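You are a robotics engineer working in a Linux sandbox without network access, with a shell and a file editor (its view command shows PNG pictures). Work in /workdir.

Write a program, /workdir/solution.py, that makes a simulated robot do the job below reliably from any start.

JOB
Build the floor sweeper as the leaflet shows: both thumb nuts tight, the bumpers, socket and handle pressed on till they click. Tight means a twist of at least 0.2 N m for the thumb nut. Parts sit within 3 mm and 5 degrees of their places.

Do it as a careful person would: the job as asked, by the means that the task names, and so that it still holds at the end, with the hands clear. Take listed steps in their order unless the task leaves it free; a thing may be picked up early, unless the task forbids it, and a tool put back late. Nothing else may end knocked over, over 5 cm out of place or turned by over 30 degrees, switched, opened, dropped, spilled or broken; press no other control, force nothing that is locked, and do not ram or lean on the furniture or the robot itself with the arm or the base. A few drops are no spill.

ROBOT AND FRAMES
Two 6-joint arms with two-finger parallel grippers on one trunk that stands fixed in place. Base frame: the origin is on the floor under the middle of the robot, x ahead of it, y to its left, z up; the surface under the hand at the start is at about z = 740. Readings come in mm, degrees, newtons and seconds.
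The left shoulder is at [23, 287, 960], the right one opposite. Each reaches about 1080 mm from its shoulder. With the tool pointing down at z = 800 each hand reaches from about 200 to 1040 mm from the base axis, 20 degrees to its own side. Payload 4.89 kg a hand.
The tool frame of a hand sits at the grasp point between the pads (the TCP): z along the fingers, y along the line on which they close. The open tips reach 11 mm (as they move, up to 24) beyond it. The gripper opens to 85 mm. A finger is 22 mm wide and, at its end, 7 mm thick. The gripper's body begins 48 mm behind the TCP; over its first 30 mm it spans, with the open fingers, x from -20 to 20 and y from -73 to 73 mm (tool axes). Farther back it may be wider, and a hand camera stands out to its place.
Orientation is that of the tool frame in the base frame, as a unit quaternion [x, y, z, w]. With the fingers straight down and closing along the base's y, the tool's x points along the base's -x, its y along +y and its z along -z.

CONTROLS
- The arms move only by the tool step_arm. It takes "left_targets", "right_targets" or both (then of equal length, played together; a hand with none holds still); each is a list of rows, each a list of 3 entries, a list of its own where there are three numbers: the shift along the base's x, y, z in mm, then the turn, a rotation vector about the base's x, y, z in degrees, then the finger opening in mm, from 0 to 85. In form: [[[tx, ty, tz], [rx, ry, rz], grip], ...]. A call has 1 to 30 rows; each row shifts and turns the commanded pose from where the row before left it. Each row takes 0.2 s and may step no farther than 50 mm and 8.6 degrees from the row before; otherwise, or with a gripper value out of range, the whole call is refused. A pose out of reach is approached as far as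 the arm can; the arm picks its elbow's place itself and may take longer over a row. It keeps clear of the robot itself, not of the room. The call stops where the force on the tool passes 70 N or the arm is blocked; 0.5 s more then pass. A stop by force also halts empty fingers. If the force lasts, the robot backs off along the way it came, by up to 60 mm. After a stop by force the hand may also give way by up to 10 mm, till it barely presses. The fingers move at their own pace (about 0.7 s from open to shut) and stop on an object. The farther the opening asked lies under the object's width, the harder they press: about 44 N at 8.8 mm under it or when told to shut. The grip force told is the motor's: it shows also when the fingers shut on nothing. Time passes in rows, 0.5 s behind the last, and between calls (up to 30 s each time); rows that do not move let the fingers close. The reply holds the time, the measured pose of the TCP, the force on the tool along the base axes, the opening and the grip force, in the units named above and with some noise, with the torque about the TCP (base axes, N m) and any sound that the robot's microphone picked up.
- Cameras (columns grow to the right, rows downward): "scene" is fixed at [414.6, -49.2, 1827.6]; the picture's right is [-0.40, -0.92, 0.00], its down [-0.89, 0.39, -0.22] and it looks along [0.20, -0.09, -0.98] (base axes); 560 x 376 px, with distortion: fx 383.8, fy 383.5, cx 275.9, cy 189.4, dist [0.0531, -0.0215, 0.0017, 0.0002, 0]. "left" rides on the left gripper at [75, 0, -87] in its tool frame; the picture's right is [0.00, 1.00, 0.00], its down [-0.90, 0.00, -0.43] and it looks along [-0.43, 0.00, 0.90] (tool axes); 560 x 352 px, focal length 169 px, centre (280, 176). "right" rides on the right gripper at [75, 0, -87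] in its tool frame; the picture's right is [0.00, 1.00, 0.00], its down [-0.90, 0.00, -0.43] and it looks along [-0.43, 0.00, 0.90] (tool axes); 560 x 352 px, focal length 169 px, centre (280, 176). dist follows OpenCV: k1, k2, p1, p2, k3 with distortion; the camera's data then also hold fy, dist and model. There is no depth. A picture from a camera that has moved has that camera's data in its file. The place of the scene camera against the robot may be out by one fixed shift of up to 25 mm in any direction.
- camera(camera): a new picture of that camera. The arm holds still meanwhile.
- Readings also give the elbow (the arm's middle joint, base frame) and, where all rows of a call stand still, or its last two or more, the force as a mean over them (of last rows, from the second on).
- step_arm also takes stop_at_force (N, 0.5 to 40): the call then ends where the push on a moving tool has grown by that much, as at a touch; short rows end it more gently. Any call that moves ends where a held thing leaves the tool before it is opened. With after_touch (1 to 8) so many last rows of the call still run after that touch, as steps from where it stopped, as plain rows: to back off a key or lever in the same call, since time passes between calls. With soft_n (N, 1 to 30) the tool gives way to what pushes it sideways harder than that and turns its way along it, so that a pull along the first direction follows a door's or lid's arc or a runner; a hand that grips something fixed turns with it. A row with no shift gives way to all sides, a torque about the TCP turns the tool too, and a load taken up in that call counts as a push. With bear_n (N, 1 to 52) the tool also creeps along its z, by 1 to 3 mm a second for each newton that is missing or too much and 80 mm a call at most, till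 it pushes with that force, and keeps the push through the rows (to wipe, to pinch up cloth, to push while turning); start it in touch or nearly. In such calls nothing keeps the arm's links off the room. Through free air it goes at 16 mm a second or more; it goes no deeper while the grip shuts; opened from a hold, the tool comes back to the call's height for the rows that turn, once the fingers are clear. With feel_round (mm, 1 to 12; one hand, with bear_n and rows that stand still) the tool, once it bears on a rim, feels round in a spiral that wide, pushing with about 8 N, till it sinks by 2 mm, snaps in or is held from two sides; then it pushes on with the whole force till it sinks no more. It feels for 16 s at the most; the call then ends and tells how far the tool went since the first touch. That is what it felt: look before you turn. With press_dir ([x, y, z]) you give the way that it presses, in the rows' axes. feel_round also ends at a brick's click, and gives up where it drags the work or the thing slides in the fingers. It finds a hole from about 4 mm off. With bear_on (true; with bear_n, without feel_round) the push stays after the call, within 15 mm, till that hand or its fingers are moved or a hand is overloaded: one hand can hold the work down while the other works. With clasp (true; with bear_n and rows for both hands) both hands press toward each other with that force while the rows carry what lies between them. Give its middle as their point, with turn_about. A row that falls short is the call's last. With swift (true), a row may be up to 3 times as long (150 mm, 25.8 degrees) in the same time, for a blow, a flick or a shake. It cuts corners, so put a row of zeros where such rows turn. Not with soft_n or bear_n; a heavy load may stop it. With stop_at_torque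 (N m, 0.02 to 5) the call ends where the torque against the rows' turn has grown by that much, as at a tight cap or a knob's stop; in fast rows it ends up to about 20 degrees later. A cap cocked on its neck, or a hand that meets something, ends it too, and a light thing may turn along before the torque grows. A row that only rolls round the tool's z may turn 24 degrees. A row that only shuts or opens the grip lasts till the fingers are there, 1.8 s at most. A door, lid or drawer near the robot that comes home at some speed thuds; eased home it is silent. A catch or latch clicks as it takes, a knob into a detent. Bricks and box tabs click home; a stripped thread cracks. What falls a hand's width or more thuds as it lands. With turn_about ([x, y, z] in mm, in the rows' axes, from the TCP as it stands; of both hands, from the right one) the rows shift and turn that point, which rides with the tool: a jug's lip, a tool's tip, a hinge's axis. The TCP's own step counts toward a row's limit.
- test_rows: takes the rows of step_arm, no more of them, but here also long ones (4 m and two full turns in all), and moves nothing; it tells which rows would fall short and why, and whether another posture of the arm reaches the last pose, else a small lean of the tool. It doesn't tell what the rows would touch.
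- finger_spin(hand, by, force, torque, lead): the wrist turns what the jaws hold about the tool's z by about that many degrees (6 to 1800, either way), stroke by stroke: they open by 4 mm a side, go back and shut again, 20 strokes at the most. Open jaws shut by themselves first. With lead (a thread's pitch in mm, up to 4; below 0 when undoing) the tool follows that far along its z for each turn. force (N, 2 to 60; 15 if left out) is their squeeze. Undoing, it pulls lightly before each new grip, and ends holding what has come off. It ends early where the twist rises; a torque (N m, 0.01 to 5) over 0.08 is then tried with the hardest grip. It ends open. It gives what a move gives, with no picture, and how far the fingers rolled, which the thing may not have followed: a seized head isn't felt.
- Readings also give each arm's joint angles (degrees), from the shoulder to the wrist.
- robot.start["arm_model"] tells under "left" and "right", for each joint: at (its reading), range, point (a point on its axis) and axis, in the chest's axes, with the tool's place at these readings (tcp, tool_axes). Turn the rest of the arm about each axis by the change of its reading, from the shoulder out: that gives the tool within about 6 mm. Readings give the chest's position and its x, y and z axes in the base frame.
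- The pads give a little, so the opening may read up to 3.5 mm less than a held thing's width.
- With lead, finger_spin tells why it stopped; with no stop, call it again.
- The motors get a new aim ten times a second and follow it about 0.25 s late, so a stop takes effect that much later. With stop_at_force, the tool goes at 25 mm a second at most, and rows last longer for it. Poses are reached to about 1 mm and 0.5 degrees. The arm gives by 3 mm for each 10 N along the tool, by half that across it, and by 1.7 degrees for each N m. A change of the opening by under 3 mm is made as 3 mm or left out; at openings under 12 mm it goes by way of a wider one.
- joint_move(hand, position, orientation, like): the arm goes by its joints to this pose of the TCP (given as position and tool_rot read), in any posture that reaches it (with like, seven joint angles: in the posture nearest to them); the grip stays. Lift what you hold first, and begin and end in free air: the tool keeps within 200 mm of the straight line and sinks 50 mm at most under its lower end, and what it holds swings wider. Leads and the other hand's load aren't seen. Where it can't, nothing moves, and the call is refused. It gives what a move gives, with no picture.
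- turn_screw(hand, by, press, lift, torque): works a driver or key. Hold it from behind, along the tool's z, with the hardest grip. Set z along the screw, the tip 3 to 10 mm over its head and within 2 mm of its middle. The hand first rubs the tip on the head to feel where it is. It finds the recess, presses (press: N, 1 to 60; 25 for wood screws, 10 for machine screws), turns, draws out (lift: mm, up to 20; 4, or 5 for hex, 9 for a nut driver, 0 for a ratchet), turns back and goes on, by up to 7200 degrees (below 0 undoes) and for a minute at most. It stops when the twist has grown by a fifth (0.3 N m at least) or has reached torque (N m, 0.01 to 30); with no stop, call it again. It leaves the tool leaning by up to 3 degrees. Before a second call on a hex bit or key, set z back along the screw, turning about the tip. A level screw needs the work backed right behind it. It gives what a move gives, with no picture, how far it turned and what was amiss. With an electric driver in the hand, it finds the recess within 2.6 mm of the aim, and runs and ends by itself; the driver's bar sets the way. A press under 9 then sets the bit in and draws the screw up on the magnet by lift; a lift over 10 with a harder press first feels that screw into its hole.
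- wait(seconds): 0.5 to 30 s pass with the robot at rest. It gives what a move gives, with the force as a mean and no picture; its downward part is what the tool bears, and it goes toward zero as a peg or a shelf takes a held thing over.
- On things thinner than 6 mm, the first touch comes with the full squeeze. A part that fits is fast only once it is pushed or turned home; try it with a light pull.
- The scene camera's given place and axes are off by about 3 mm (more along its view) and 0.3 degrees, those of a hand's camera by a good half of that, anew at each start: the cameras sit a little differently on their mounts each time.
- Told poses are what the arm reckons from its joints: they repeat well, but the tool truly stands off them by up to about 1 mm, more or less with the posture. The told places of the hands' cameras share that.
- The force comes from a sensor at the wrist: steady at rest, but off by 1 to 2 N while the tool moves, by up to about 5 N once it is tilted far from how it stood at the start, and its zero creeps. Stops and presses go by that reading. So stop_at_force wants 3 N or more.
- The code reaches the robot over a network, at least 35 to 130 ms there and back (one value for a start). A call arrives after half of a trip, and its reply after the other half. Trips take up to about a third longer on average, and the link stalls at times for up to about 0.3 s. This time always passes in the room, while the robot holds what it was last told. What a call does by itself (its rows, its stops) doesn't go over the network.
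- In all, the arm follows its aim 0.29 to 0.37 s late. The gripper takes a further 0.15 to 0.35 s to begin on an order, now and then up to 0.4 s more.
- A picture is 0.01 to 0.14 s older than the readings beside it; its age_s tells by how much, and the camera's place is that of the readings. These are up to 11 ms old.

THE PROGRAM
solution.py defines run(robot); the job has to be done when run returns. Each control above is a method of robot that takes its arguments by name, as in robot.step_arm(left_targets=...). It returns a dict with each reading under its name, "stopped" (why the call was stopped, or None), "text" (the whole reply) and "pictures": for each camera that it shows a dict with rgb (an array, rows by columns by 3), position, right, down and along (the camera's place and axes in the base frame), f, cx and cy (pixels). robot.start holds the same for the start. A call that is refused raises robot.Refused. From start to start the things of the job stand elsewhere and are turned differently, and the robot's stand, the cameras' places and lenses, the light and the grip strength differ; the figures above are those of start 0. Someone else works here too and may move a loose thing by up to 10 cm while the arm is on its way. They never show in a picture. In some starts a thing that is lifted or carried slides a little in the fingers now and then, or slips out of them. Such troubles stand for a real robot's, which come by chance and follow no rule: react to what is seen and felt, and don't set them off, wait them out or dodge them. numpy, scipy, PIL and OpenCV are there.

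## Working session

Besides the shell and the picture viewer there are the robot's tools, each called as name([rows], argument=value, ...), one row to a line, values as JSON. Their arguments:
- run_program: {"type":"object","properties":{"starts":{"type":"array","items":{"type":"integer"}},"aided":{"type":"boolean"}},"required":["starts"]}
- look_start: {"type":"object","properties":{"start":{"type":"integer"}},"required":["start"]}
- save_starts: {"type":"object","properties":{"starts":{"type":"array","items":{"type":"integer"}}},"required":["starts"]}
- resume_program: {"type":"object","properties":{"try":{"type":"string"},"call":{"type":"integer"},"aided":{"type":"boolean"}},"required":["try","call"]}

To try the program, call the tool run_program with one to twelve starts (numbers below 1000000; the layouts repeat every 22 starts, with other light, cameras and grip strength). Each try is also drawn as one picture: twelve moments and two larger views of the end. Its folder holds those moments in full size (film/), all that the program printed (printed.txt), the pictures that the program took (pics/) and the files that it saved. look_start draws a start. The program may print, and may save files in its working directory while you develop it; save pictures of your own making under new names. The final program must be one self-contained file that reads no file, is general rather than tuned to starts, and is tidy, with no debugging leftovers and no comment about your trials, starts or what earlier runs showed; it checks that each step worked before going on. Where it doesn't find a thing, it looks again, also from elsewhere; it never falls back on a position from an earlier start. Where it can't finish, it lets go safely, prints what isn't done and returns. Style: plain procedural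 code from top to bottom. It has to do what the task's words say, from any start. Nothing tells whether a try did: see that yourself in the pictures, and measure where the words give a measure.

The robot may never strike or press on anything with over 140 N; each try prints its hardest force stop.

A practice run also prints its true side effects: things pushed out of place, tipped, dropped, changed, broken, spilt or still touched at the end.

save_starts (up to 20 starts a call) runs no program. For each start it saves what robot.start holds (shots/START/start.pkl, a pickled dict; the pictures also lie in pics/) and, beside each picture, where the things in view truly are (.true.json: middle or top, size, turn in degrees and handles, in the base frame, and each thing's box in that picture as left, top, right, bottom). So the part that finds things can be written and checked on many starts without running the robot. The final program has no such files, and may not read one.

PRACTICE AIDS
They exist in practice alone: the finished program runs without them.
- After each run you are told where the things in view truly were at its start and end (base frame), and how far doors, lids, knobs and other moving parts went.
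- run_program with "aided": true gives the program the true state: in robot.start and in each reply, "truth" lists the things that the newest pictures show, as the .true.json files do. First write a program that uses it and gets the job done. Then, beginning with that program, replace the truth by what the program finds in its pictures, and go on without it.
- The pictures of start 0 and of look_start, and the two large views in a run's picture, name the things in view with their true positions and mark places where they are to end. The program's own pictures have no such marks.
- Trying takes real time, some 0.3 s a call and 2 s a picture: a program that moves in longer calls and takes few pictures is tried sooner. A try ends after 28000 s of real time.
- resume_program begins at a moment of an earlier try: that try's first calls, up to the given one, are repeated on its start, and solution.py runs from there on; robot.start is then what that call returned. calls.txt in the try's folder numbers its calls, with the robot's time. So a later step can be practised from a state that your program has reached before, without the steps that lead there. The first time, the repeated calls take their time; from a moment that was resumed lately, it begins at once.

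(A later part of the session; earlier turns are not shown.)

```bash
cd /workdir && cat src/30_world.py && cat ed.py && cat build.py
```

```text
# ---------------------------------------------------------------- what lies on the bench

ROOM = {"bench": 740.0, "clutter": None}
THINGS = []
EMPTY_SPOTS = []
MAP_CORNER, MAP_SIZE, CELL = np.array([200.0, -900.0]), (500, 900), 2.0
VOXEL, TALLEST, NEAREST, STATION = 6.0, 300.0, 280.0, 600.0
FLAT = (6, 6, 0.02, 0.005, 0.005, 4)
RESTING = (6, 6, 0.15, 0.03, 0.03, 4)
FREE = (4, 4, 4, 15, 15, 15)
LONG = (6, 6, 4, 5, 5, 5)
SLIGHT = (1, 1, 1, 1, 1, 1)
FAR_FIT, GOOD_FIT = 0.2, 0.3
UPRIGHT, ON_SIDE = (0, 0), (90, 90)
GROUPS = (["chassis"], ["cover"], ["pan"], ["socket"], ["roller"], ["comb"], ["handle"], ["wheel", "nut", "bumper"])
# What gives a part away: its paints, the size of its blob and, for each height of that, how its axis may lean.
SIGNS = {"chassis": ((GREY,), 65, {15: [UPRIGHT]}),
         "cover": ((RED,), 50, {16: [UPRIGHT]}),
         "pan": ((BLUE,), 26, {16: [UPRIGHT, ON_SIDE, (140, 170)]}),
         "socket": ((GREEN,), 10, {18: [(70, 110), UPRIGHT, (180, 180)]}),
         "roller": ((BRISTLE,), 26, {22: [(85, 95)]}),
         "comb": ((YELLOW,), 14, {24: [UPRIGHT], 4: [ON_SIDE]}),
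         "handle": ((DARK,), 10, {180: [UPRIGHT], 12: [ON_SIDE]}),
         "wheel": ((DARK, WHITE), 11, {20: [(20, 55), (80, 90)]}),
         "nut": ((DARK,), 8, {16: [UPRIGHT, (15, 100), (160, 180)]}),
         "bumper": ((WHITE,), 8, {16: [UPRIGHT, (15, 90)]})}


def things(kind, state=None):
    return [thing for thing in THINGS if thing["kind"] == kind and state in (None, thing["state"])]


def add_thing(kind, place, state="loose"):
    THINGS.append({"kind": kind, "shape": SHAPES[kind], "pose": place, "state": state, "tries": 0, "astray": False})
    return THINGS[-1]


def forget(thing):
    THINGS[:] = [known for known in THINGS if known is not thing]


def middle_of(thing):
    return apply(thing["pose"], thing["shape"]["middle"])


def bodies(*but):
    return [(thing["shape"], thing["pose"]) for thing in THINGS if not any(thing is each for each in but)]


def leeway_of(kind):
    return FLAT if kind == "chassis" else LONG if SHAPES[kind]["radius"] > 40 else FREE


def map_points(height):
    rows, columns = np.mgrid[:MAP_SIZE[0], :MAP_SIZE[1]]
    return np.dstack([MAP_CORNER[0] + rows * CELL, MAP_CORNER[1] + columns * CELL,
                      np.full(rows.shape, ROOM["bench"] + height)])


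def map_cells(points):
    cells = np.round((np.asarray(points)[..., :2] - MAP_CORNER) / CELL)
    return np.clip(cells, 0, np.subtract(MAP_SIZE, 1)).astype(np.int32)


def disc(radius):
    return cv2.getStructuringElement(cv2.MORPH_ELLIPSE, (2 * round(radius / CELL) + 1,) * 2)


def map_pixels(view, points):
    """Where the points of a map show in a view, and how far they are from its camera."""
    x, y, z = cv2.split(cv2.transform(points, inverse(eye_of(view))[:3]))
    scale, (column, row) = view["f"] / np.maximum(z, 1), view["centre"].tolist()
    return cv2.merge([x * scale + column, y * scale + row]), np.sqrt(x * x + y * y + z * z)


def mosaic(views, layers, height):
    """One layer of each view, laid on the map at a height; steep and near views count most."""
    points, total, weights = map_points(height).astype(np.float32), 0.0, 1e-9
    for view, layer in zip(views, layers):
        pixels, far = map_pixels(view, points)
        weight = sample(open_pixels(view), pixels, cv2.BORDER_CONSTANT) * (300 / far) ** 2
        weight *= np.maximum((float(eye_of(view)[2, 3]) - points[..., 2]) / far - 0.5, 0) ** 3
        total, weights = total + weight * sample(layer.astype(np.float32), pixels), weights + weight
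    return (total / weights).astype(np.float32)


def footprints(shapes, margin):
    mask = np.zeros(MAP_SIZE, np.uint8)
    for shape, place in shapes:
        cv2.fillConvexPoly(mask, cv2.convexHull(map_cells(apply(place, shape["corners"]))[:, ::-1].copy()), 1)
    return cv2.dilate(mask, disc(margin)) > 0


def best_views(views, point, count):
    """The numbers of the views that show a point best."""
    rated = []
    for number, view in enumerate(views):
        sight = eye_of(view)[:3, 3] - point
        if sample(open_pixels(view), project(view, point)[None, None], cv2.BORDER_CONSTANT)[0, 0] > 0.99:
            rated.append((sight @ sight / max(sight[2], 1), number))
    return [number for _, number in sorted(rated)[:count]]


def resting_guesses(kind, spot, lean):
    """Poses in which a part may lie with its middle near a spot and its axis leaning within a range."""
    shape, count = SHAPES[kind], 3000 if kind == "chassis" else 1200
    turns = np.column_stack([RANDOM.uniform(*lean, count), RANDOM.uniform(0, 360, count)])
    rotations = Rotation.from_euler("xz", turns, degrees=True)
    places = np.tile(np.eye(4), (count, 1, 1))
    places[:, :3, :3] = rotations.as_matrix()
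    marked = shape["skin"][shape["skin_paint"] < STEEL]
    scatter = RANDOM.normal(size=(count, 3)) * (3 + 0.05 * shape["radius"])
    places[:, :3, 3] = spot - rotations.apply((marked.min(axis=0) + marked.max(axis=0)) / 2) + scatter
    above = 0 if kind == "chassis" else RANDOM.uniform(0, support_height(spot) + 10, count)
    places[:, 2, 3] = ROOM["bench"] - (places[:, 2, :3] @ shape["corners"].T).min(axis=1) + above
    return places


def search_spot(views, tables, kind, spot, leans, others, tries):
    """The best pose of a part near a spot, and its merit. The first range of leans is the usual one."""
    best = (None, -1.0)
    for lean in leans:
        guesses = resting_guesses(kind, spot, lean)
        place, merit = search_pose(views, tables, SHAPES[kind], guesses, leeway_of(kind), others, tries=tries)
        merit *= stands_out(views, tables, SHAPES[kind], place) * (1 if lean is leans[0] else 0.95)
        if merit > best[1]:
            best = (place, merit)
    return best


def support_height(spots):
    """How high the chassis or the cover stands under a spot, or under each of many."""
    height = 0.0
    for thing in things("chassis") + things("cover"):
        over = np.all(np.abs(apply(inverse(thing["pose"]), spots)[..., :2]) < (105, 80), axis=-1)
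        top = WALL_TOP if thing["kind"] == "chassis" else COVER_TOP
        height = np.maximum(height, over * (thing["pose"][2, 3] + top - ROOM["bench"]))
    return height


def likely_spots(views, tables, kind, height, area, count):
    """Where the clearest blobs of about a part's size lie: of all its paints, and of its first paint alone."""
    (colours, size, _), cells, level = SIGNS[kind], [], height + support_height(map_points(0))
    for chosen in sorted({colours, colours[:1]}, reverse=True):
        plan = mosaic(views, [soft(table[..., list(chosen)].max(axis=2) - 40.0, 20) for table in tables], level)
        plan = area * cv2.morphologyEx(plan, cv2.MORPH_TOPHAT, np.ones((round(6 * size / CELL) | 1,) * 2, np.uint8))
        blobs = cv2.GaussianBlur(plan, (0, 0), size / CELL) - cv2.GaussianBlur(plan, (0, 0), 2 * size / CELL)
        peaks = np.argwhere((blobs == cv2.dilate(blobs, disc(size))) & (blobs > 0.008) & area)
        cells += [cell for cell in sorted(peaks, key=lambda cell: -blobs[tuple(cell)])[:count]
                  if all(np.linalg.norm(cell - known) * CELL > size for known in cells)]
    return [map_points(level)[tuple(cell)] for cell in cells]


def clashes(kind, place, *but):
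    """Whether a part in this pose would lie within a known thing that isn't made to hold it."""
    shape = SHAPES[kind]
    holders = things("cover", "built") + things("socket", "built") if kind in ("socket", "handle") else []
    return any(np.mean(distance_to(there, apply(inverse(where) @ place, shape["skin"])) < 0) > 0.25
               or np.mean(distance_to(shape, apply(inverse(place) @ where, there["skin"])) < 0) > 0.25
               for there, where in bodies(*things("rack"), *things("strip"), *holders, *but))


def find_parts(views, kinds, area, extra=0):
    """Adds missing parts of these kinds that show within an area of the map; tells whether it found any."""
    others = bodies()
    tables = [paint_table(view, others) for view in views]
    found = []
    for kind in kinds:
        missing = COUNTS[kind] - len(things(kind))
        for height, leans in SIGNS[kind][2].items():
            for spot in likely_spots(views, tables, kind, height, area, missing + 3 + len(kinds) + extra):
                chosen = best_views(views, spot, 3)
                if chosen:
                    place, merit = search_spot([views[k] for k in chosen], [tables[k] for k in chosen], kind, spot,
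                                               leans, others, 4 // len(leans))
                    misses = sum(np.linalg.norm(empty[:2] - spot[:2]) < 30 for empty in EMPTY_SPOTS)
                    plausible = merit > FAR_FIT and area[tuple(map_cells(place[:3, 3]))]
                    found.append((plausible * merit * 0.6 ** misses, kind, place))
                    log("  cand", kind, spot, place[:3, 3], place[:3, 2], merit, found[-1][0])
    for merit, kind, place in sorted(found, key=lambda entry: -entry[0] * (1.6 if entry[1] == "wheel" else 1)):
        best = max(entry[0] for entry in found if entry[1] == kind)
        if merit > best / 2 and len(things(kind)) < COUNTS[kind] and not clashes(kind, place):
            add_thing(kind, place)
            log("found", kind, place[:3, 3], place[:3, 2], merit)
    return len(THINGS) > len(others)


def find_all_parts(views, groups=GROUPS, extra=0):
    """Adds the missing parts that show on the work place; extra is how many more blobs than usual are tried."""
    for group in groups:
        for _ in range(3):
            missing = [kind for kind in group if len(things(kind)) < COUNTS[kind]]
            if not missing or not find_parts(views, missing, ROOM["station"], extra):
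                break


def shows_bench(views, height):
    """The map cells at a height through which the bare bench shows. Far views, which miss thin things, count less."""
    points, clear, seen = map_points(height).astype(np.float32), 0.0, 0.0
    for view in views:
        if "bench" not in view:
            wood = ((view["paint"][..., BENCH] > 80) & (open_pixels(view) > 0)).astype(np.uint8)
            _, labels, stats, _ = cv2.connectedComponentsWithStats(cv2.erode(wood, np.ones((3, 3), np.uint8)))
            view["bench"] = ((stats[labels, cv2.CC_STAT_AREA] > 400) & (labels > 0)).astype(np.float32)
        pixels, far = map_pixels(view, points)
        clear = clear + (490 / far) ** 2 * (sample(view["bench"], pixels, cv2.BORDER_CONSTANT) > 0.9)
        seen = seen + (490 / far) ** 2 * sample(open_pixels(view), pixels, cv2.BORDER_CONSTANT)
    return clear > (np.minimum(1, 0.3 * seen) if height else 0)


def heights_seen(views):
    """How high things may stand on the bench: as high as no view sees the bench through them."""
    standing, height = ndimage.distance_transform_edt(ROOM["top"]) * CELL > 30, np.zeros(MAP_SIZE, np.float32)
    for level in np.arange(12, TALLEST, 12):
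        standing &= ndimage.binary_dilation(~shows_bench(views, level), iterations=3)
        height[standing] = level + 12
    return np.maximum(ndimage.minimum_filter(height, 3), height * (height > 80))


def match_plan(layers, pattern, size, yaws, area):
    """The pose on the bench at which a pattern, a function of x and y, matches some maps best."""
    best, cells = (-np.inf, None), round(size / CELL)
    for yaw in yaws:
        local = np.dstack(np.mgrid[-cells:cells + 1, -cells:cells + 1]) * CELL @ turn(Z * yaw)[:2, :2]
        score = area * sum(cv2.filter2D(layer.astype(np.float32), -1, kernel, borderType=cv2.BORDER_CONSTANT)
                           for layer, kernel in zip(layers, pattern(local[..., 0], local[..., 1])))
        cell = np.unravel_index(np.argmax(score), score.shape)
        if score[cell] > best[0]:
            best = (score[cell], pose([*(MAP_CORNER + np.multiply(cell, CELL)), ROOM["bench"]], turn(Z * yaw)))
    log("pattern", best[0], best[1][:3, 3])
    return best[1]


def board_pattern(kind, x, y):
    """A board is redder than the bench round it, and its pegs and forks are dark."""
    (low_x, low_y, _), (high_x, high_y, _) = SHAPES[kind]["solids"][0][0][[0, -1]]
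    beyond = np.max([low_x - x, x - high_x, low_y - y, y - high_y], axis=0)
    inside, around = beyond < 0, (beyond >= 0) & (beyond < 10)
    points = np.column_stack([x.ravel(), y.ravel(), np.full(x.size, 14)])
    pegs = np.zeros(x.shape)
    pegs[inside] = np.abs(distance_to(SHAPES[kind], points[inside.ravel()]) + 2) < 3
    return [inside / inside.sum() - around / around.sum(), 1.5 * pegs / pegs.sum()]


def leaflet_pattern(x, y):
    inside = (x > 0) & (x < 40) & (np.abs(y) < 210)
    around = (x > -20) & (x < 40) & (np.abs(y) < 270) & ~inside
    return [around / around.sum() - inside / inside.sum()]


def add_fixture(kind, views, guess, play, reaches):
    leeway = (play, play, 0.1, 0.02, 0.02, play / 3)
    return add_thing(kind, fit_edges(views, SHAPES[kind], guess, leeway, bodies(), reaches)[0], "fixed")


def map_bench(views):
    """Finds the wooden top, the leaflet on it and the work place before that leaflet."""
    wood = shows_bench(views, 0).astype(np.uint8)
    _, labels, stats, _ = cv2.connectedComponentsWithStats(cv2.morphologyEx(wood, cv2.MORPH_OPEN, disc(10)))
    cells = np.argwhere(labels == 1 + np.argmax(stats[1:, cv2.CC_STAT_AREA]))
    top = np.zeros(MAP_SIZE, np.uint8)
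    cv2.fillConvexPoly(top, cv2.boxPoints(cv2.minAreaRect(cells[:, ::-1].copy())).astype(np.int32), 1)
    ROOM["top"] = top > 0
    x, y, _ = np.moveaxis(map_points(0), 2, 0)
    guess = match_plan([wood], leaflet_pattern, 280, range(-40, 41, 2), ROOM["top"] & (np.abs(y) < STATION / 2))
    leaflet = add_fixture("leaflet", views, guess, 5, (5, 3, 2))
    ROOM["station"] = (np.abs(y - leaflet["pose"][1, 3]) < STATION) & (x > NEAREST) & ~footprints(bodies(), 0)
    ROOM["station"] &= ROOM["top"].any(axis=1, keepdims=True) & (x < x[ROOM["top"]].max() - 15)


def find_boards(views):
    """Adds the two boards, whose forks and pegs the fingers have to miss."""
    images = [cv2.GaussianBlur(view["image"], (0, 0), 0.6) for view in views]
    redness = mosaic(views, [(i[..., 0] + i[..., 2] - 2 * i[..., 1]) / (i.sum(axis=2) + 0.1) for i in images], 8)
    light = np.log(mosaic(views, [i.sum(axis=2) for i in images], 14) + 0.1)
    wood = (mosaic(views, [view["paint"][..., BENCH] for view in views], 8) > 70) & ROOM["station"]
    wood &= ndimage.distance_transform_edt(ROOM["top"]) * CELL > 25
    roomy = ndimage.distance_transform_edt(ROOM["station"]) * CELL
    redness = np.clip((redness - np.median(redness[wood])) / 0.02, -1, 1)
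    spots = np.clip((cv2.GaussianBlur(light, (0, 0), 4) - light) / 0.15, -1, 1)
    for kind, size, turns in (("rack", 230, 360), ("strip", 140, 180)):
        bare = wood & ~footprints(bodies(), 4)
        guess = match_plan([redness * bare, spots * bare], functools.partial(board_pattern, kind), size,
                           range(0, turns, 2), roomy > 0.6 * SHAPES[kind]["half"][1])
        add_fixture(kind, [views[k] for k in best_views(views, guess[:3, 3], 4)], guess, 2, (2, 1.5))


def find_racked_parts(views):
    """Adds the combs and the handle if they show in their holders."""
    rack = things("rack")[0]["pose"]
    tables = [paint_table(view, bodies()) for view in views]
    for kind, at in (("comb", (0, 0, 21)), ("comb", (47, 0, 21)), ("handle", (166, -66, 8))):
        guess = rack @ pose(at, turn(Z * 90))
        place = fit_edges(views, SHAPES[kind], guess, (1, 1, 0.3, 0.3, 0.3, 0.5), bodies(), (3, 2))[0]
        shown = paint_score(views, tables, SHAPES[kind], place[None], 400)[1][0]
        if shown > -0.5 and not clashes(kind, place):
            add_thing(kind, place)
            log("found", kind, place[:3, 3], shown)


def map_clutter(views):
    """Maps what has no model, on the bench and beyond it, and takes the tall things out of the work place."""
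    top, height = ROOM["top"], heights_seen(views)
    height[footprints(bodies(), 25)] = 0
    _, labels, stats, _ = cv2.connectedComponentsWithStats((height > 70).astype(np.uint8))
    foreign = (labels > 0) & (stats[labels, cv2.CC_STAT_WIDTH:cv2.CC_STAT_AREA].max(axis=2) * CELL > 60)
    ROOM["station"] &= cv2.dilate(foreign.astype(np.uint8), disc(10)) == 0
    rows = np.flatnonzero(top.any(axis=1))
    beside = np.clip((ndimage.distance_transform_edt(~top) * CELL - 170) * 2.5, 0, TALLEST)
    beside[:(rows[0] + rows[-1]) // 2] = np.minimum(beside[:(rows[0] + rows[-1]) // 2], 40)
    ROOM["height"] = np.maximum(height, beside)
    ROOM["height"][:round((NEAREST + 60 - MAP_CORNER[0]) / CELL)] = 0
    ROOM["height"][rows[-1] + 1:] = 3 * TALLEST


def spread_clutter():
    """Turns the heights of all that has no model into a distance field."""
    step, levels = round(VOXEL / CELL), np.arange(0, 2 * TALLEST, VOXEL, np.float32)[:, None, None]
    parts = [(thing["shape"], thing["pose"]) for thing in THINGS if thing["state"] != "fixed"]
    ROOM["height"][footprints(parts, 18) & ROOM["station"]] = 0
    tops = ndimage.maximum_filter(ROOM["height"], step)[::step, ::step]
    across = np.array([np.float32(ndimage.distance_transform_edt(tops <= level) * VOXEL) ** 2 for level in levels])
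    ROOM["clutter"] = np.dstack([np.sqrt(np.min(across + (levels - level) ** 2, axis=0)) - VOXEL / 2
                                 for level in levels])


import glob
def sub(a,b,n=1):
    hits=[(p,open(p).read()) for p in sorted(glob.glob('/workdir/src/*.py'))]; hits=[(p,s) for p,s in hits if a in s]
    assert sum(s.count(a) for p,s in hits)==n or (n==0 and hits),(a,[(p,s.count(a)) for p,s in hits])
    for p,s in hits: open(p,'w').write(s.replace(a,b))
def fn(text,after=None):
    """replace (or insert after a named function) top-level functions"""
    import ast
    for node in ast.parse(text).body:
        lines=text.split('\n'); new=lines[min([node.lineno]+[d.lineno for d in node.decorator_list])-1:node.end_lineno]
        for name,replace in ((node.name,True),(after,False)):
            done=False
            for p in sorted(glob.glob('/workdir/src/*.py')):
                s=open(p).read(); L=s.split('\n')
                for m in ast.parse(s).body:
                    if isinstance(m,ast.FunctionDef) and m.name==name:
                        a=min([m.lineno]+[d.lineno for d in m.decorator_list])-1
                        L[a:m.end_lineno]=new if replace else L[a:m.end_lineno]+['','']+new
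                        open(p,'w').write('\n'.join(L)); done=True; break
                if done: break
            if done: break
        assert done,node.name
        after=node.name
def rm(*names):
    import ast
    for name in names:
        for p in sorted(glob.glob('/workdir/src/*.py')):
            s=open(p).read(); L=s.split('\n')
            for m in ast.parse(s).body:
                if isinstance(m,ast.FunctionDef) and m.name==name:
                    del L[min([m.lineno]+[d.lineno for d in m.decorator_list])-1:m.end_lineno+2]; open(p,'w').write('\n'.join(L))
"""build.py final | dev [extra.py] [run_dir call]"""
import sys,glob,re,pickle,base64,zlib,ast
src=''.join(open(f).read() for f in sorted(glob.glob('/workdir/src/*.py'))).rstrip()+'\n'
def trace(d):
    f=open(d+'/trace.pkl','rb'); out=[]
    while True:
        try: out.append(pickle.load(f))
        except Exception: return out
def strip(src):
    lines=src.split('\n'); drop=set()
    for n in ast.walk(ast.parse(src)):
        if isinstance(n,ast.Expr) and isinstance(n.value,ast.Call) and getattr(n.value.func,'id','') in('log','mark','_state'):
            drop|=set(range(n.lineno-1,n.end_lineno))
    return '\n'.join(l for i,l in enumerate(lines) if i not in drop)
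if __name__=='__main__':
    a=sys.argv[1:]
    if a[0]=='final': src=strip(src)
    else:
        src='import os\nos.environ["OPENBLAS_NUM_THREADS"]="1"\n'+src+open('/workdir/devhook.py').read()
        if len(a)>2:
            st=[e for e in trace(glob.glob('/workdir/runs/'+a[2]+'*')[0]) if e['what']=='state' and e['n']==int(a[3])][-1]
            src+='\nimport base64,zlib\n_ST=_pk.loads(zlib.decompress(base64.b64decode(%r)))\n'%base64.b64encode(zlib.compress(pickle.dumps(st)))
        if len(a)>1: src+='\n'+open(a[1]).read()
    compile(src,'s','exec'); open('/workdir/solution.py','w').write(src); print(len(src.split('\n')),'lines')
```

```bash
cd /workdir && cat src/50_looking.py src/60_planning.py
```

```text
# ---------------------------------------------------------------- looking

SURVEY = ((560, 420, 0), (560, 100, 0), (760, 120, 70), (800, 330, 100), (800, 480, 100))
ROUND_PINCH = np.array([0.8, 0.3, 0.8, 1.2, 3, 1.2])
FLAT_PINCH = np.array([0.8, 0.25, 0.8, 0.02, 1.5, 0.1])
LONG_PINCH = np.array([0.5, 0.2, 0.8, 0.05, 0.1, 0.05])


def survey_views(scatter=0):
    """Pictures of the whole bench, from above everything that stands on it."""
    views, height = [], ROOM["bench"] + 360
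    for hand, arm in ARMS.items():
        travel(hand, pose([*arm["tool"][:2, 3], height], arm["tool"][:3, :3]))
    for hand, arm in ARMS.items():
        park(other(hand))
        for x, y, yaw in SURVEY + RANDOM.uniform(-scatter, 0, (len(SURVEY), 3)):
            if travel(hand, pose([x, arm["side"] * y, height], turn(Z * arm["side"] * yaw) @ DOWN), 85):
                views.append(snap(hand))
    return views


def flanking_views():
    """Where the bench goes on beside the work place, pictures from there; they show how high the things between are."""
    views, (x, y) = [], things("leaflet")[0]["pose"][:2, 3]
    for hand, arm in ARMS.items():
        for nearer, aside in ((120, 780), (260, 700)):
            tool = raised(hand, pose([x - nearer, y + arm["side"] * aside, 0], DOWN), TALLEST + 35)
            if ROOM["top"][tuple(map_cells(tool[:3, 3]))] and travel(hand, tool, 85):
                views.append(snap(hand))
    return views


def take_stock():
    """Maps the bench and finds the parts on it; gives the views."""
    THINGS.clear()
    ROOM["clutter"] = None
    views = survey_views()
    map_bench(views)
    find_parts(views, ["chassis"], ROOM["station"])
    for chassis in things("chassis"):
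        chassis["pose"] = fit_mounts(views, chassis["shape"], chassis["pose"], FLAT, bodies(chassis), (3, 2, 1.5))
    find_all_parts(views, GROUPS[:5])
    map_clutter(views + flanking_views())
    find_boards(views)
    find_racked_parts(views)
    find_all_parts(views)
    spread_clutter()
    return views


def nearest_hand(point):
    return "left" if point[1] > 0 else "right"


def random_tools(count, lean):
    """Tool poses at the origin that point about downward, at any yaw."""
    tools = np.tile(np.eye(4), (count, 1, 1))
    turns = np.column_stack([RANDOM.uniform(0, 360, count), RANDOM.normal(size=(count, 2)) * lean])
    tools[:, :3, :3] = Rotation.from_euler("zxy", turns, degrees=True).as_matrix() @ DOWN
    return tools


def look_at(hand, points, taken=(), but=(), roll=None):
    """A close picture of some points from another side than the views taken, in a list that may be empty."""
    middle, count, now = points.mean(axis=0), 500, ARMS[hand]["tool"]
    tools = random_tools(count, 14)
    sights = np.einsum("nij,nj->ni", tools[:, :3, :3], unit(RANDOM.uniform((-0.5, -0.4, 1), (0, 0.4, 1), (count, 3))))
    far = RANDOM.uniform(135, 260, count) + np.ptp(points[:, 2]) / 3
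    tools[:, :3, 3] = middle - far[:, None] * sights - tools[:, :3, :3] @ CAMERA
    x, y, z = np.moveaxis(carried(inverse(tools), points) - CAMERA, 2, 0)
    cost = far / 50 + 3 * np.mean((x > 0.33 * z) | (x < -0.7 * z) | (np.abs(y) > 1.1 * z), axis=1)
    cost += np.linalg.norm(tools[:, :3, 3] - now[:3, 3], axis=1) / 400 + 4 * (1 + tools[:, 2, 2])
    rolls = roll_of(hand, tools)
    cost += np.abs(rolls - roll_of(hand, now[None])) / 150 if roll is None else np.abs(rolls - roll) / 25
    cost += 10 * np.maximum(0, sights[:, 2] + 0.9)
    for view in taken:
        cost += 25 * np.maximum(0, sights @ unit(middle - eye_of(view)[:3, 3]) - 0.82)
    gap = ARMS[hand]["gap"] if ARMS[hand]["held"] else 85
    free = (k for k in np.argsort(cost) if clearance(hand, tools[k:k + 1], gap, laden=True)[0] > 18
            and room_around(middle - np.arange(40, 130, 10)[:, None] * sights[k], but).min() > 5)
    for k in itertools.islice(free, 3):
        if travel(hand, tools[k], None if ARMS[hand]["held"] else 85):
            return [snap(hand)]
    return []


def close_views(hand, thing, count):
    park(other(hand))
    views = []
    for _ in range(count):
        views += look_at(hand, apply(thing["pose"], thing["shape"]["skin"][:60]), views, [thing])
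    return views


def resting(kind, place):
    """The nearest pose in which a part stands or lies level on the bench, on a board or on the sweeper."""
    up = place[:3, 2]
    rotation = turn_onto(up, up * (Z if abs(up[2]) > 0.7 else X + Y)) @ place[:3, :3]
    if kind not in ROUND:
        rotation = turn_onto(rotation[:, 0], rotation[:, 0] * (X + Y)) @ rotation
    place = pose(apply(place, SHAPES[kind]["middle"]) - rotation @ SHAPES[kind]["middle"], rotation)
    under = apply(place, SHAPES[kind]["corners"])[:, 2].min() - ROOM["bench"]
    foot = [[*place[:2, 3], ROOM["bench"] + 4]]
    on_board = any(distance_to(board["shape"], apply(inverse(board["pose"]), foot))[0] < 0
                   for board in things("rack") + things("strip"))
    on_sweeper = 0 if kind in ("chassis", "cover") else support_height(place[:3, 3])
    return shifted(place, Z * (max(BOARD_TOP * on_board, on_sweeper) - under))


def refind(thing, views):
    """Fits a part anew at about its place, favouring poses in which it rests; tells whether it is there."""
    kind, shape, others = thing["kind"], thing["shape"], bodies(thing)
    tables = [paint_table(view, others) for view in views]
    place, merit = search_pose(views, tables, shape, thing["pose"][None], leeway_of(kind), others)
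    found = [(place, merit * stands_out(views, tables, shape, place))]
    marked = apply(thing["pose"], shape["skin"][shape["skin_paint"] < STEEL]).mean(axis=0)
    found += [search_spot(views, tables, kind, marked, [lean], others, 3)
              for leans in SIGNS[kind][2].values() for lean in leans]
    free, most = max(found, key=lambda entry: entry[1])
    guesses = [(free, leeway_of(kind), 1), (thing["pose"], SLIGHT, 1)]
    guesses += [(resting(kind, place), RESTING, 1.2) for place, merit in found if merit >= 0.6 * most]
    if kind in ("nut", "bumper", "socket"):
        guesses += [(resting(kind, pose(free[:3, 3], turn(X * flip))), RESTING, 1.2) for flip in (0, 180)]
    for guess, leeway, favour in guesses:
        for slide in range(-8, 9, 2) if kind in ("roller", "comb") else [0]:
            slid = shifted(guess, slide * guess[:3, np.argmax(shape["half"])])
            place, merit = fit_and_rate(views, tables, shape, slid, leeway, others)
            found.append((place, favour * merit * stands_out(views, tables, shape, place)))
    place, merit = max(found, key=lambda entry: entry[1])
    log("refind", kind, place[:3, 3], place[:3, 2], (most, merit), "moved", apart(place, thing["pose"])[0])
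    mark("refind", views, kind, place)
    if merit < GOOD_FIT or clashes(kind, place, thing):
        return False
    thing["pose"] = place
    return True


def search_bench(kind, thorough):
    """Looks for a missing part all over the bench, from above or from close by."""
    views = survey_views(60)
    if thorough:
        views, spots = [], map_points(80)[50::90, 45::90][ROOM["station"][50::90, 45::90]]
        for spot in sorted(spots, key=lambda spot: spot[1]):
            park(other(nearest_hand(spot)))
            views += look_at(nearest_hand(spot), spot[None])
    if things("chassis", "built"):
        follow_sweeper([views[k] for k in best_views(views, middle_of(sweeper()), 2)])
    group = next(group for group in GROUPS if kind in group)
    for thing in [thing for name in group for thing in things(name, "loose")]:
        forget(thing)
    find_all_parts(views, extra=12 if thorough else 4)
    spread_clutter()


def place_in_line(thing):
    """A part that went astray or lies on the sweeper comes first, then one not yet tried, then the nearest."""
    spot = middle_of(thing)
    return not (thing["astray"] or support_height(spot)), thing["tries"], spot[0]


def locate(kind):
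    """A loose part of a kind, just seen from close by."""
    searches = 0
    for _ in range(8):
        if not things(kind, "loose") or (len(things(kind)) < COUNTS[kind] and not searches):
            require(searches < 2, f"no {kind} was found")
            search_bench(kind, searches > 0)
            searches += 1
            continue
        thing = min(things(kind, "loose"), key=place_in_line)
        spot = middle_of(thing)
        views = close_views(nearest_hand(spot), thing, 2)
        if things("chassis", "built") and apart(pose(spot), sweeper()["pose"])[0] < 170:
            follow_sweeper(views)
        if views and refind(thing, views):
            if np.linalg.norm(middle_of(thing) - spot) < 25:
                return thing
        else:
            forget(thing)
            EMPTY_SPOTS.append(spot)
            near = np.linalg.norm(map_points(0)[..., :2] - spot[:2], axis=2) < 150
            if views:
                find_parts(views, [kind], ROOM["station"] & near)
    raise RuntimeError(f"no {kind} was found")


def calibrate(survey):
    """Measures the chassis from close by, and with it how the hand cameras sit; corrects the map by that."""
    chassis, views = locate("chassis"), []
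    for hand in HANDS:
        park(other(hand))
        for roll in (-135, -45, 45, 135):
            views += look_at(hand, apply(chassis["pose"], chassis["shape"]["skin"][:60]), views[-1:], [chassis], roll)
    for view in views:
        place, share = fit_edges([view], chassis["shape"], chassis["pose"], LONG, bodies(chassis), (7, 5, 3, 2))
        require(share > GOOD_FIT and apart(place, chassis["pose"])[0] < 10, "the chassis is not where it was")
    guess = levelled(chassis["pose"], ROOM["bench"])
    chassis["pose"] = fit_mounts(views, chassis["shape"], guess, FLAT, bodies(chassis))
    log("mounts", [offset_of(MOUNT[hand], np.eye(4)) for hand in HANDS], chassis["pose"][:3, 3])
    mark("calibrate", views, "chassis", chassis["pose"])
    for thing in THINGS:
        if thing is not chassis:
            seen = [survey[k] for k in best_views(survey, middle_of(thing), 4)]
            leeway = (1, 1, 0.02, 0.005, 0.005, 0.3) if thing["state"] == "fixed" else SLIGHT
            thing["pose"] = fit_edges(seen, thing["shape"], thing["pose"], leeway, bodies(thing), (2, 1.5))[0]
    chassis["state"] = "built"


def sweeper():
    """The part by which the sweeper is best seen."""
    return (things("cover", "built") or things("chassis"))[0]


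def move_sweeper(place):
    move = levelled(place, sweeper()["pose"][2, 3]) @ inverse(sweeper()["pose"])
    for thing in THINGS:
        if thing["state"] == "built":
            thing["pose"] = move @ thing["pose"]


def follow_sweeper(views):
    """Corrects the place of the sweeper, which stands loose; tells whether it showed about where it was."""
    lead, chassis = sweeper(), things("chassis")[0]
    near, far = (fit_edges(views, lead["shape"], lead["pose"], (4, 4, 0.3, 0.005, 0.005, 2), bodies(lead),
                           (*wider, 4, 2.5, 1.5, 1.5)) for wider in ((), (12, 8, 6)))
    place, share = far if far[1] > near[1] + 0.02 else near
    log("follow", lead["kind"], offset_of(place, lead["pose"]), share)
    mark("follow", views, lead["kind"], place)
    if share < 0.45:
        return False
    move_sweeper(place)
    if lead is not chassis:
        place, share = fit_edges(views, chassis["shape"], chassis["pose"], (0.5, 0.5, 0.2, 0.005, 0.005, 0.3),
                                 bodies(chassis), (2.5, 1.5))
        log("  under", offset_of(place, chassis["pose"]), share)
        mark("under", views, "chassis", place)
        if share > 0.45:
            chassis["pose"] = levelled(place, ROOM["bench"])
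    return True


def refind_sweeper(hand):
    """Looks for the sweeper round the place where it stood."""
    lead, views = sweeper(), []
    for _ in range(3):
        views += look_at(hand, apply(lead["pose"], lead["shape"]["skin"][:60] * [1.6, 2, 0] + Z * 60), views)
    others = bodies(*(thing for thing in THINGS if thing["state"] == "built"))
    tables = [paint_table(view, others) for view in views]
    guesses = jostled(np.tile(lead["pose"], (20000, 1, 1)), lead["pose"], (50, 50, 0, 0, 0, 20))
    guesses[0] = lead["pose"]
    place, merit = search_pose(views, tables, lead["shape"], guesses, FLAT, others, tries=8)
    log("refind sweeper", offset_of(place, lead["pose"]), merit)
    require(merit > FAR_FIT, "the sweeper was not found")
    move_sweeper(place)
    require(follow_sweeper(views), "the sweeper was not found")


def check_hold(hand, view, thorough=True):
    """Measures how a part sits in the fingers; keeps the old measure unless this one is clearer or it has slid."""
    arm = ARMS[hand]
    thing, pads = arm["held"], backed(arm["tool"], 6 - tip_of(arm["gap"]))
    shape, was, others, tables = thing["shape"], thing["pose"], bodies(thing), [paint_table(view, [])]
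    long = thing["kind"] == "handle"
    leeway = LONG_PINCH if long else FLAT_PINCH if arm["width"] < 15 else ROUND_PINCH
    unmoved = fit_and_rate([view], tables, shape, was, leeway / 10, others, (1.5,), pads)[1]
    found = [fit_and_rate([view], tables, shape, was, leeway, others, pivot=pads)]
    doubt = np.clip(4 * found[0][1], 0.4, 1)
    for sag in (2, 3.5, 5, 6.5):
        place, merit = fit_and_rate([view], tables, shape, shifted(was, -Z * sag), leeway / 5, others, (1.5,), pads)
        found.append((place, merit + (0.05 if merit > unmoved + 0.2 else -0.1)))
    if max(entry[1] for entry in found) < 0.65 * max(arm["merit"], 0.7):
        for sag in range(3, 34 if long else 10, 2):
            place, merit = fit_and_rate([view], tables, shape, shifted(was, -Z * sag), leeway, others, pivot=pads)
            found.append((place, merit - (0.05 if long else 0.2)))
        for spread in (3, 7, 12, 2, 2) if thorough else ():
            centre = was if spread > 2 else max(found, key=lambda entry: entry[1])[0]
            guesses = jostled(np.tile(centre, (800, 1, 1)), pads, spread * leeway)
            place, merit = search_pose([view], tables, shape, guesses, 2 * leeway, others, pads, 3)
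            merit *= 1 if thing["kind"] == "wheel" else stands_out([view], tables, shape, place)
            found.append((place, merit - 0.3 * doubt))
    rated = []
    for place, merit in found:
        if thing["kind"] in ROUND:
            place = pose(place[:3, 3], turn_onto(was[:3, 2], place[:3, 2]) @ was[:3, :3])
        slip = offset_of(place @ inverse(was) @ pads, pads) / [10, 10, 100 if long else 25, 40, 40, 40]
        rated.append((place, merit / (1 + doubt * slip @ slip)))
    place, merit = max(rated, key=lambda entry: entry[1])
    needed = max(GOOD_FIT, (0.5 if thorough else 0.72) * arm["merit"], min(arm["merit"], unmoved + 0.15))
    log("hold", thing["kind"], offset_of(inverse(arm["tool"]) @ place, arm["hold"]), unmoved, merit, int(np.argmax([e[1] for e in rated])), merit > needed)
    mark("hold", [view], thing["kind"], place)
    if merit > needed:
        arm["hold"], arm["merit"], thing["pose"] = inverse(arm["tool"]) @ place, merit, place


# ---------------------------------------------------------------- choosing grasps

# A pinch: a point of the part, the line on which the fingers close, the way they point, how far that may
# swing about the line, the width between the pads, and how far the tips may reach past the point.
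ALL_ROUND = range(0, 181, 15)
PINCHES = {
    "roller": [((0, 0, 0), Y, X, (0, -20, 20, -40, 40), 36.4, (8, 5))],
    "wheel": [((13, 0, 0), Z, -X, (0,), 12.6, (5,)), ((0, 0, 0), Y, Z, ALL_ROUND, 38, (7, 4))],
    "comb": [((0, 0, 8), Y, -Z, (0, -15, 15), 3.1, (4, 0.5))]
            + [((x, 0, 0), Z, Y, (0, 180), 26, (0.7,)) for x in (-42, 42)],
    "pan": [((0, 0, 27), Y, -Z, (0, -15, 15, -30, 30), 6, (8, 4))]
           + [((x, y, 10), Z, -Y * np.sign(y), (0,), 20, (6,)) for x in (-42, 42) for y in (-13, 13)]
           + [((0, 0, 8), Y, Z, (0,), 34.4, (5,))],
    "cover": [((0, 0, 27), turn(Z * yaw) @ X, -Z, (0,), 31.4, (8,)) for yaw in range(0, 180, 30)],
    "nut": [((0, 0, 2), Y, -Z, ALL_ROUND, 26.8, (5, 2.5))],
    "bumper": [((0, 0, 0), Y, Z, ALL_ROUND, 27.2, (3.5, 1))],
    "socket": [((0, 0, 12), Y, -Z, ALL_ROUND, 24.2, (7, 4)), ((0, 0, 0), Z, X, (0,), 46, (7, 3))],
    "handle": [((0, 0, 190), Y, -Z, (0, 20), 22.4, (14,)), ((0, 0, 145), Y, -Z, (60,), 22.4, (5,))],
}
# A fit: how far above its seat a part first meets anything, from what height it may fall home,
# and how far the tool may lean.
FITS = {"roller": (10, 5, 45), "wheel": (14, 3, 40), "comb": (15, 10, 30), "pan": (20, 8, 40), "cover": (31, 2, 30),
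        "nut": (14.5, 0, 9), "bumper": (11, 4, 35), "socket": (18, 8, 62), "handle": (24, 0, 65)}
REVERSIBLE = ("roller", "wheel", "bumper")
FASTENED = ("nut", "bumper", "socket", "handle")
STAND_OFF = 45.0


@functools.cache
def grasps_of(kind):
    """All the ways to hold a part: a cost, a width, and tool poses in its frame that are alike by its roundness."""
    spins = np.array([pose(rotation=turn(Z * yaw)) for yaw in (range(0, 360, 10) if kind in ROUND else [0])])
    grasps = []
    for point, closing, pointing, swings, width, depths in PINCHES[kind]:
        for swing, depth, side in itertools.product(swings, depths, (1, -1)):
            along = turn(closing * swing) @ pointing
            axes = np.column_stack([np.cross(side * closing, along), side * closing, along])
            tool = pose(point + along * (depth - tip_of(width)), axes)
            grasps.append(((depths[0] - depth) / 4 + abs(swing) / 10 * (kind not in ROUND), width, spins @ tool))
    return grasps


def squared(kind, grasp, width):
    """What becomes of a skewed grasp once the pads have turned the part square to them."""
    closing, pads = grasp[:3, 1], pose(Z * (tip_of(width) - 5))
    on_faces = kind in ("comb", "pan") or abs(closing[2]) > 0.7
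    righting = turn_onto(closing, closing * (np.abs(closing) > 0.7 if on_faces else X + Y))
    return pose((grasp @ pads)[:3, 3], righting @ grasp[:3, :3]) @ inverse(pads)


def pose_cost(hand, tools):
    """How awkward tool poses are; infinite out of reach."""
    spare = posture(hand, tools)[0]
    cost = 3 * (1 + tools[:, 2, 2]) + 0.5 * (roll_of(hand, tools) / ROLL_LIMIT) ** 4 + 5 / np.maximum(spare, 1)
    return np.where(spare > 0, cost, np.inf)


def room_cost(room):
    return np.where(room > 0.4, np.maximum(0, 2 / (np.abs(room) + 0.5) - 0.2), np.inf)


def plan_placing(hand, thing, hold, width, seat):
    """The best way to put a part on its seat: a cost, the part's pose there, and the height for letting go."""
    kind = thing["kind"]
    entry, fall, lean = FITS[kind]
    turns = itertools.product((0, 180) if kind in REVERSIBLE else [0], range(0, 360, 10 if kind in ROUND else 180))
    places = np.array([seat @ pose(rotation=turn(X * flip) @ turn(Z * yaw)) for flip, yaw in turns])
    tools = places @ inverse(hold)
    costs = np.where(-tools[:, 2, 2] > np.cos(np.radians(lean)), pose_cost(hand, tools), np.inf)
    best, rises = (np.inf, None, None), np.arange(fall + 1.0)
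    for k in np.argsort(costs):
        if costs[k] + 0.05 >= best[0]:
            break
        way = np.array([shifted(tools[k], Z * rise) for rise in (*rises, entry + 40)])
        room = clearance(hand, way, width + 5, [thing], fine=True, alone=True)
        total = costs[k] + rises / 5 + room_cost(np.minimum(room[:-1], room[-1]))
        if total.min() < best[0]:
            best = (total.min(), places[k], rises[total.argmin()])
    return best


def meeting_pose(giver, taker_tool, spot):
    """A pose of the giving hand in which both tools slope down alike; the taker's tool is given in its frame."""
    across = unit(Z - taker_tool[:3, 2])
    down = unit(Z + taker_tool[:3, 2] - 0.01 * (X - across * across[0]))
    side = -ARMS[giver]["side"] * Y
    return pose(spot, np.column_stack([side, -Z, np.cross(Z, side)]) @ np.array([across, down, np.cross(across, down)]))


def plan_handover(kind, hold, width, onward_costs):
    """The best grasp with which the other hand can take a part over: a cost, a width and a pose in the part's frame."""
    best = (np.inf, None, None)
    ranked = sorted(zip(grasps_of(kind), onward_costs), key=lambda pair: pair[0][0] + pair[1])
    for (cost, span, grasps), onward in ranked:
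        if cost + onward + 0.5 < best[0]:
            tools = hold @ grasps
            costs = np.where(tools[:, 2, 2] > -0.8, cost + onward + np.abs(tools[:, 2, 2] + 0.5), np.inf)
            costs += room_cost(room_between_hands(tools, span + 4, width + 4) - 1)
            if costs.min() < best[0]:
                best = (costs.min(), span, grasps[costs.argmin()])
    return best


def placing_costs(hand, thing, seat):
    return [plan_placing(hand, thing, inverse(grasps[0]), width, seat)[0]
            for _, width, grasps in grasps_of(thing["kind"])]


def spot_merits(margin, *but):
    """How well each cell of the map suits a part: by the room round it, up to a margin, and by how handy it lies."""
    taken = footprints(bodies(*but, *(arm["held"] for arm in ARMS.values())), 0) | (ROOM["height"] > 0)
    room = ndimage.distance_transform_edt(ROOM["station"] & ROOM["top"] & ~taken) * CELL
    merit = np.minimum(room, margin) - np.linalg.norm(map_points(0)[..., :2] - [560, 0], axis=2) / 8
    return np.where(ROOM["station"] & ROOM["top"], merit, -np.inf)


def plan_pick(thing, seat, slack):
    """The best hand, grasp, width and opening for a part, counting what it takes to get it to its seat.

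    Slack is how far the fingers may brush other things. Gives None where the fingers can't get at the part.
    """
    kind, ways, best = thing["kind"], [], (np.inf, None)
    direct = {hand: placing_costs(hand, thing, seat) for hand in HANDS}
    for hand in HANDS:
        for (cost, width, grasps), onward in zip(grasps_of(kind), direct[hand]):
            grasps = grasps[(thing["pose"] @ grasps)[:, 2, 2] < -0.3]
            if len(grasps):
                if onward == np.inf:
                    onward = min(10, 2.5 + plan_handover(kind, inverse(grasps[0]), width, direct[other(hand)])[0])
                ways.append((cost + onward + 0.3 * (hand != nearest_hand(middle_of(thing))), hand, grasps, width))
    for skew in [0] + [1, 1.5, 2] * 3:
        options = []
        for cost, hand, grasps, width in ways:
            spread = skew * 2.5 * (FLAT_PINCH if width < 15 else ROUND_PINCH) * [1, 0, 0.3, 1, 0.4, 1]
            grasps = jostled(grasps, grasps @ pose(Z * (tip_of(width) - 5)), spread)
            costs = cost + skew + pose_cost(hand, thing["pose"] @ grasps)
            costs += RANDOM.uniform(0, thing["tries"] - 1, len(grasps))
            options += [(total, hand, grasp, width) for total, grasp in zip(costs, grasps)]
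        for cost, hand, grasp, width in sorted(options, key=lambda option: option[0]):
            if cost + 0.05 >= best[0]:
                break
            tool = thing["pose"] @ grasp
            rise = np.array([tool, shifted(tool, Z * 25)])
            shut = slack + clearance(hand, rise, width, [thing], fine=True, alone=True).min()
            way = np.array([backed(tool, back) for back in (0, 10, 25, STAND_OFF)])
            for play, extra in ((14, 0), (7, 0.6)):
                if cost + extra + room_cost(shut) < best[0]:
                    room = min(shut, slack + clearance(hand, way, width + play, [thing], fine=True, alone=True).min())
                    room = min(room, room_between(hand, way, width + play, parked(other(hand)), 85).min())
                    if cost + extra + room_cost(room) < best[0]:
                        best = (cost + extra + room_cost(room), (hand, grasp, width, width + play))
                        log("   pick option", hand, cost, best[0], skew, slack, width, play, room, tool[:3, 2])
    return best[1]


def free_shifts(thing):
    """The straight shifts over the bench that would bring a part to where it is easier to get at; the best first."""
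    middle, points = middle_of(thing), apply(thing["pose"], thing["shape"]["hull"][::4])
    points[:, 2] = np.maximum(points[:, 2], points[:, 2].min() + 3)
    need, merits = np.clip(room_around(points, [thing]).min(), -3, 0) - 0.5, spot_merits(50, thing)
    tools, shifts = random_tools(400, 22) @ pose(-Z * 20), []
    for yaw, far in [(0, 0), *itertools.product(range(0, 360, 10), (20, 35, 60, 90, 120))]:
        steps = turn(Z * yaw) @ X * np.arange(0, far + 1, 5)[:, None]
        end = middle + steps[-1]
        if not far or room_around(points + steps[:, None], [thing]).min() > need:
            access = np.mean(arm_room(nearest_hand(end), pose(end) @ tools) > 5)
            shifts.append((merits[tuple(map_cells(end))] + 150 * np.sqrt(access) - far / 6, steps[-1]))
    return [shift for merit, shift in sorted(shifts, key=lambda entry: -entry[0]) if merit > shifts[0][0]]


def plan_drag(thing):
    """A hand, a tool pose with the shut tips behind a part's middle, and a shift toward more room; or None."""
    middle = middle_of(thing)
    for shift, hand in itertools.product(free_shifts(thing), (nearest_hand(middle), other(nearest_hand(middle)))):
        tools = random_tools(15000, 30)
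        corners = carried(tools, np.array([[x, y, tip_of(0)] for x in (-11, 11) for y in (-7.5, 7.5)]))
        leading = np.exp(corners @ (unit(shift) - Z) / 5)[..., None]
        leading /= leading.sum(axis=1, keepdims=True)
        spot = middle - unit(shift) * 0.6 * np.median(thing["shape"]["half"])
        aside = RANDOM.uniform(-6, 6, len(tools))
        tools[:, :3, 3] = spot + np.outer(aside, unit(np.cross(Z, shift))) - np.sum(corners * leading, axis=1)
        tools[:, 2, 3] = spot[2] - corners[..., 2].min(axis=1)
        tools = tools[np.argsort(pose_cost(hand, tools) + 2 * leading.max(axis=(1, 2)) + np.abs(aside) / 10)]
        way = np.array([pose(by) for by in (0 * Z, shift, 35 * Z, shift + 35 * Z, shift / 3, shift / 1.5)])
        for move in way:
            tools = tools[arm_room(hand, move @ tools, [thing]) > 2][:3000]
            tools = tools[room_around(carried(move @ tools, fingers_model(0)["corners"]), [thing], 10).min(axis=1) > 2]
        for tool in tools[:300]:
            if clearance(hand, way @ tool, 0, [thing], fine=True, alone=True).min() > 2:
                log("drag", hand, len(tools), shift, tool[:3, 2], tool[:3, 0])
                return hand, tool, shift
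    return None
```

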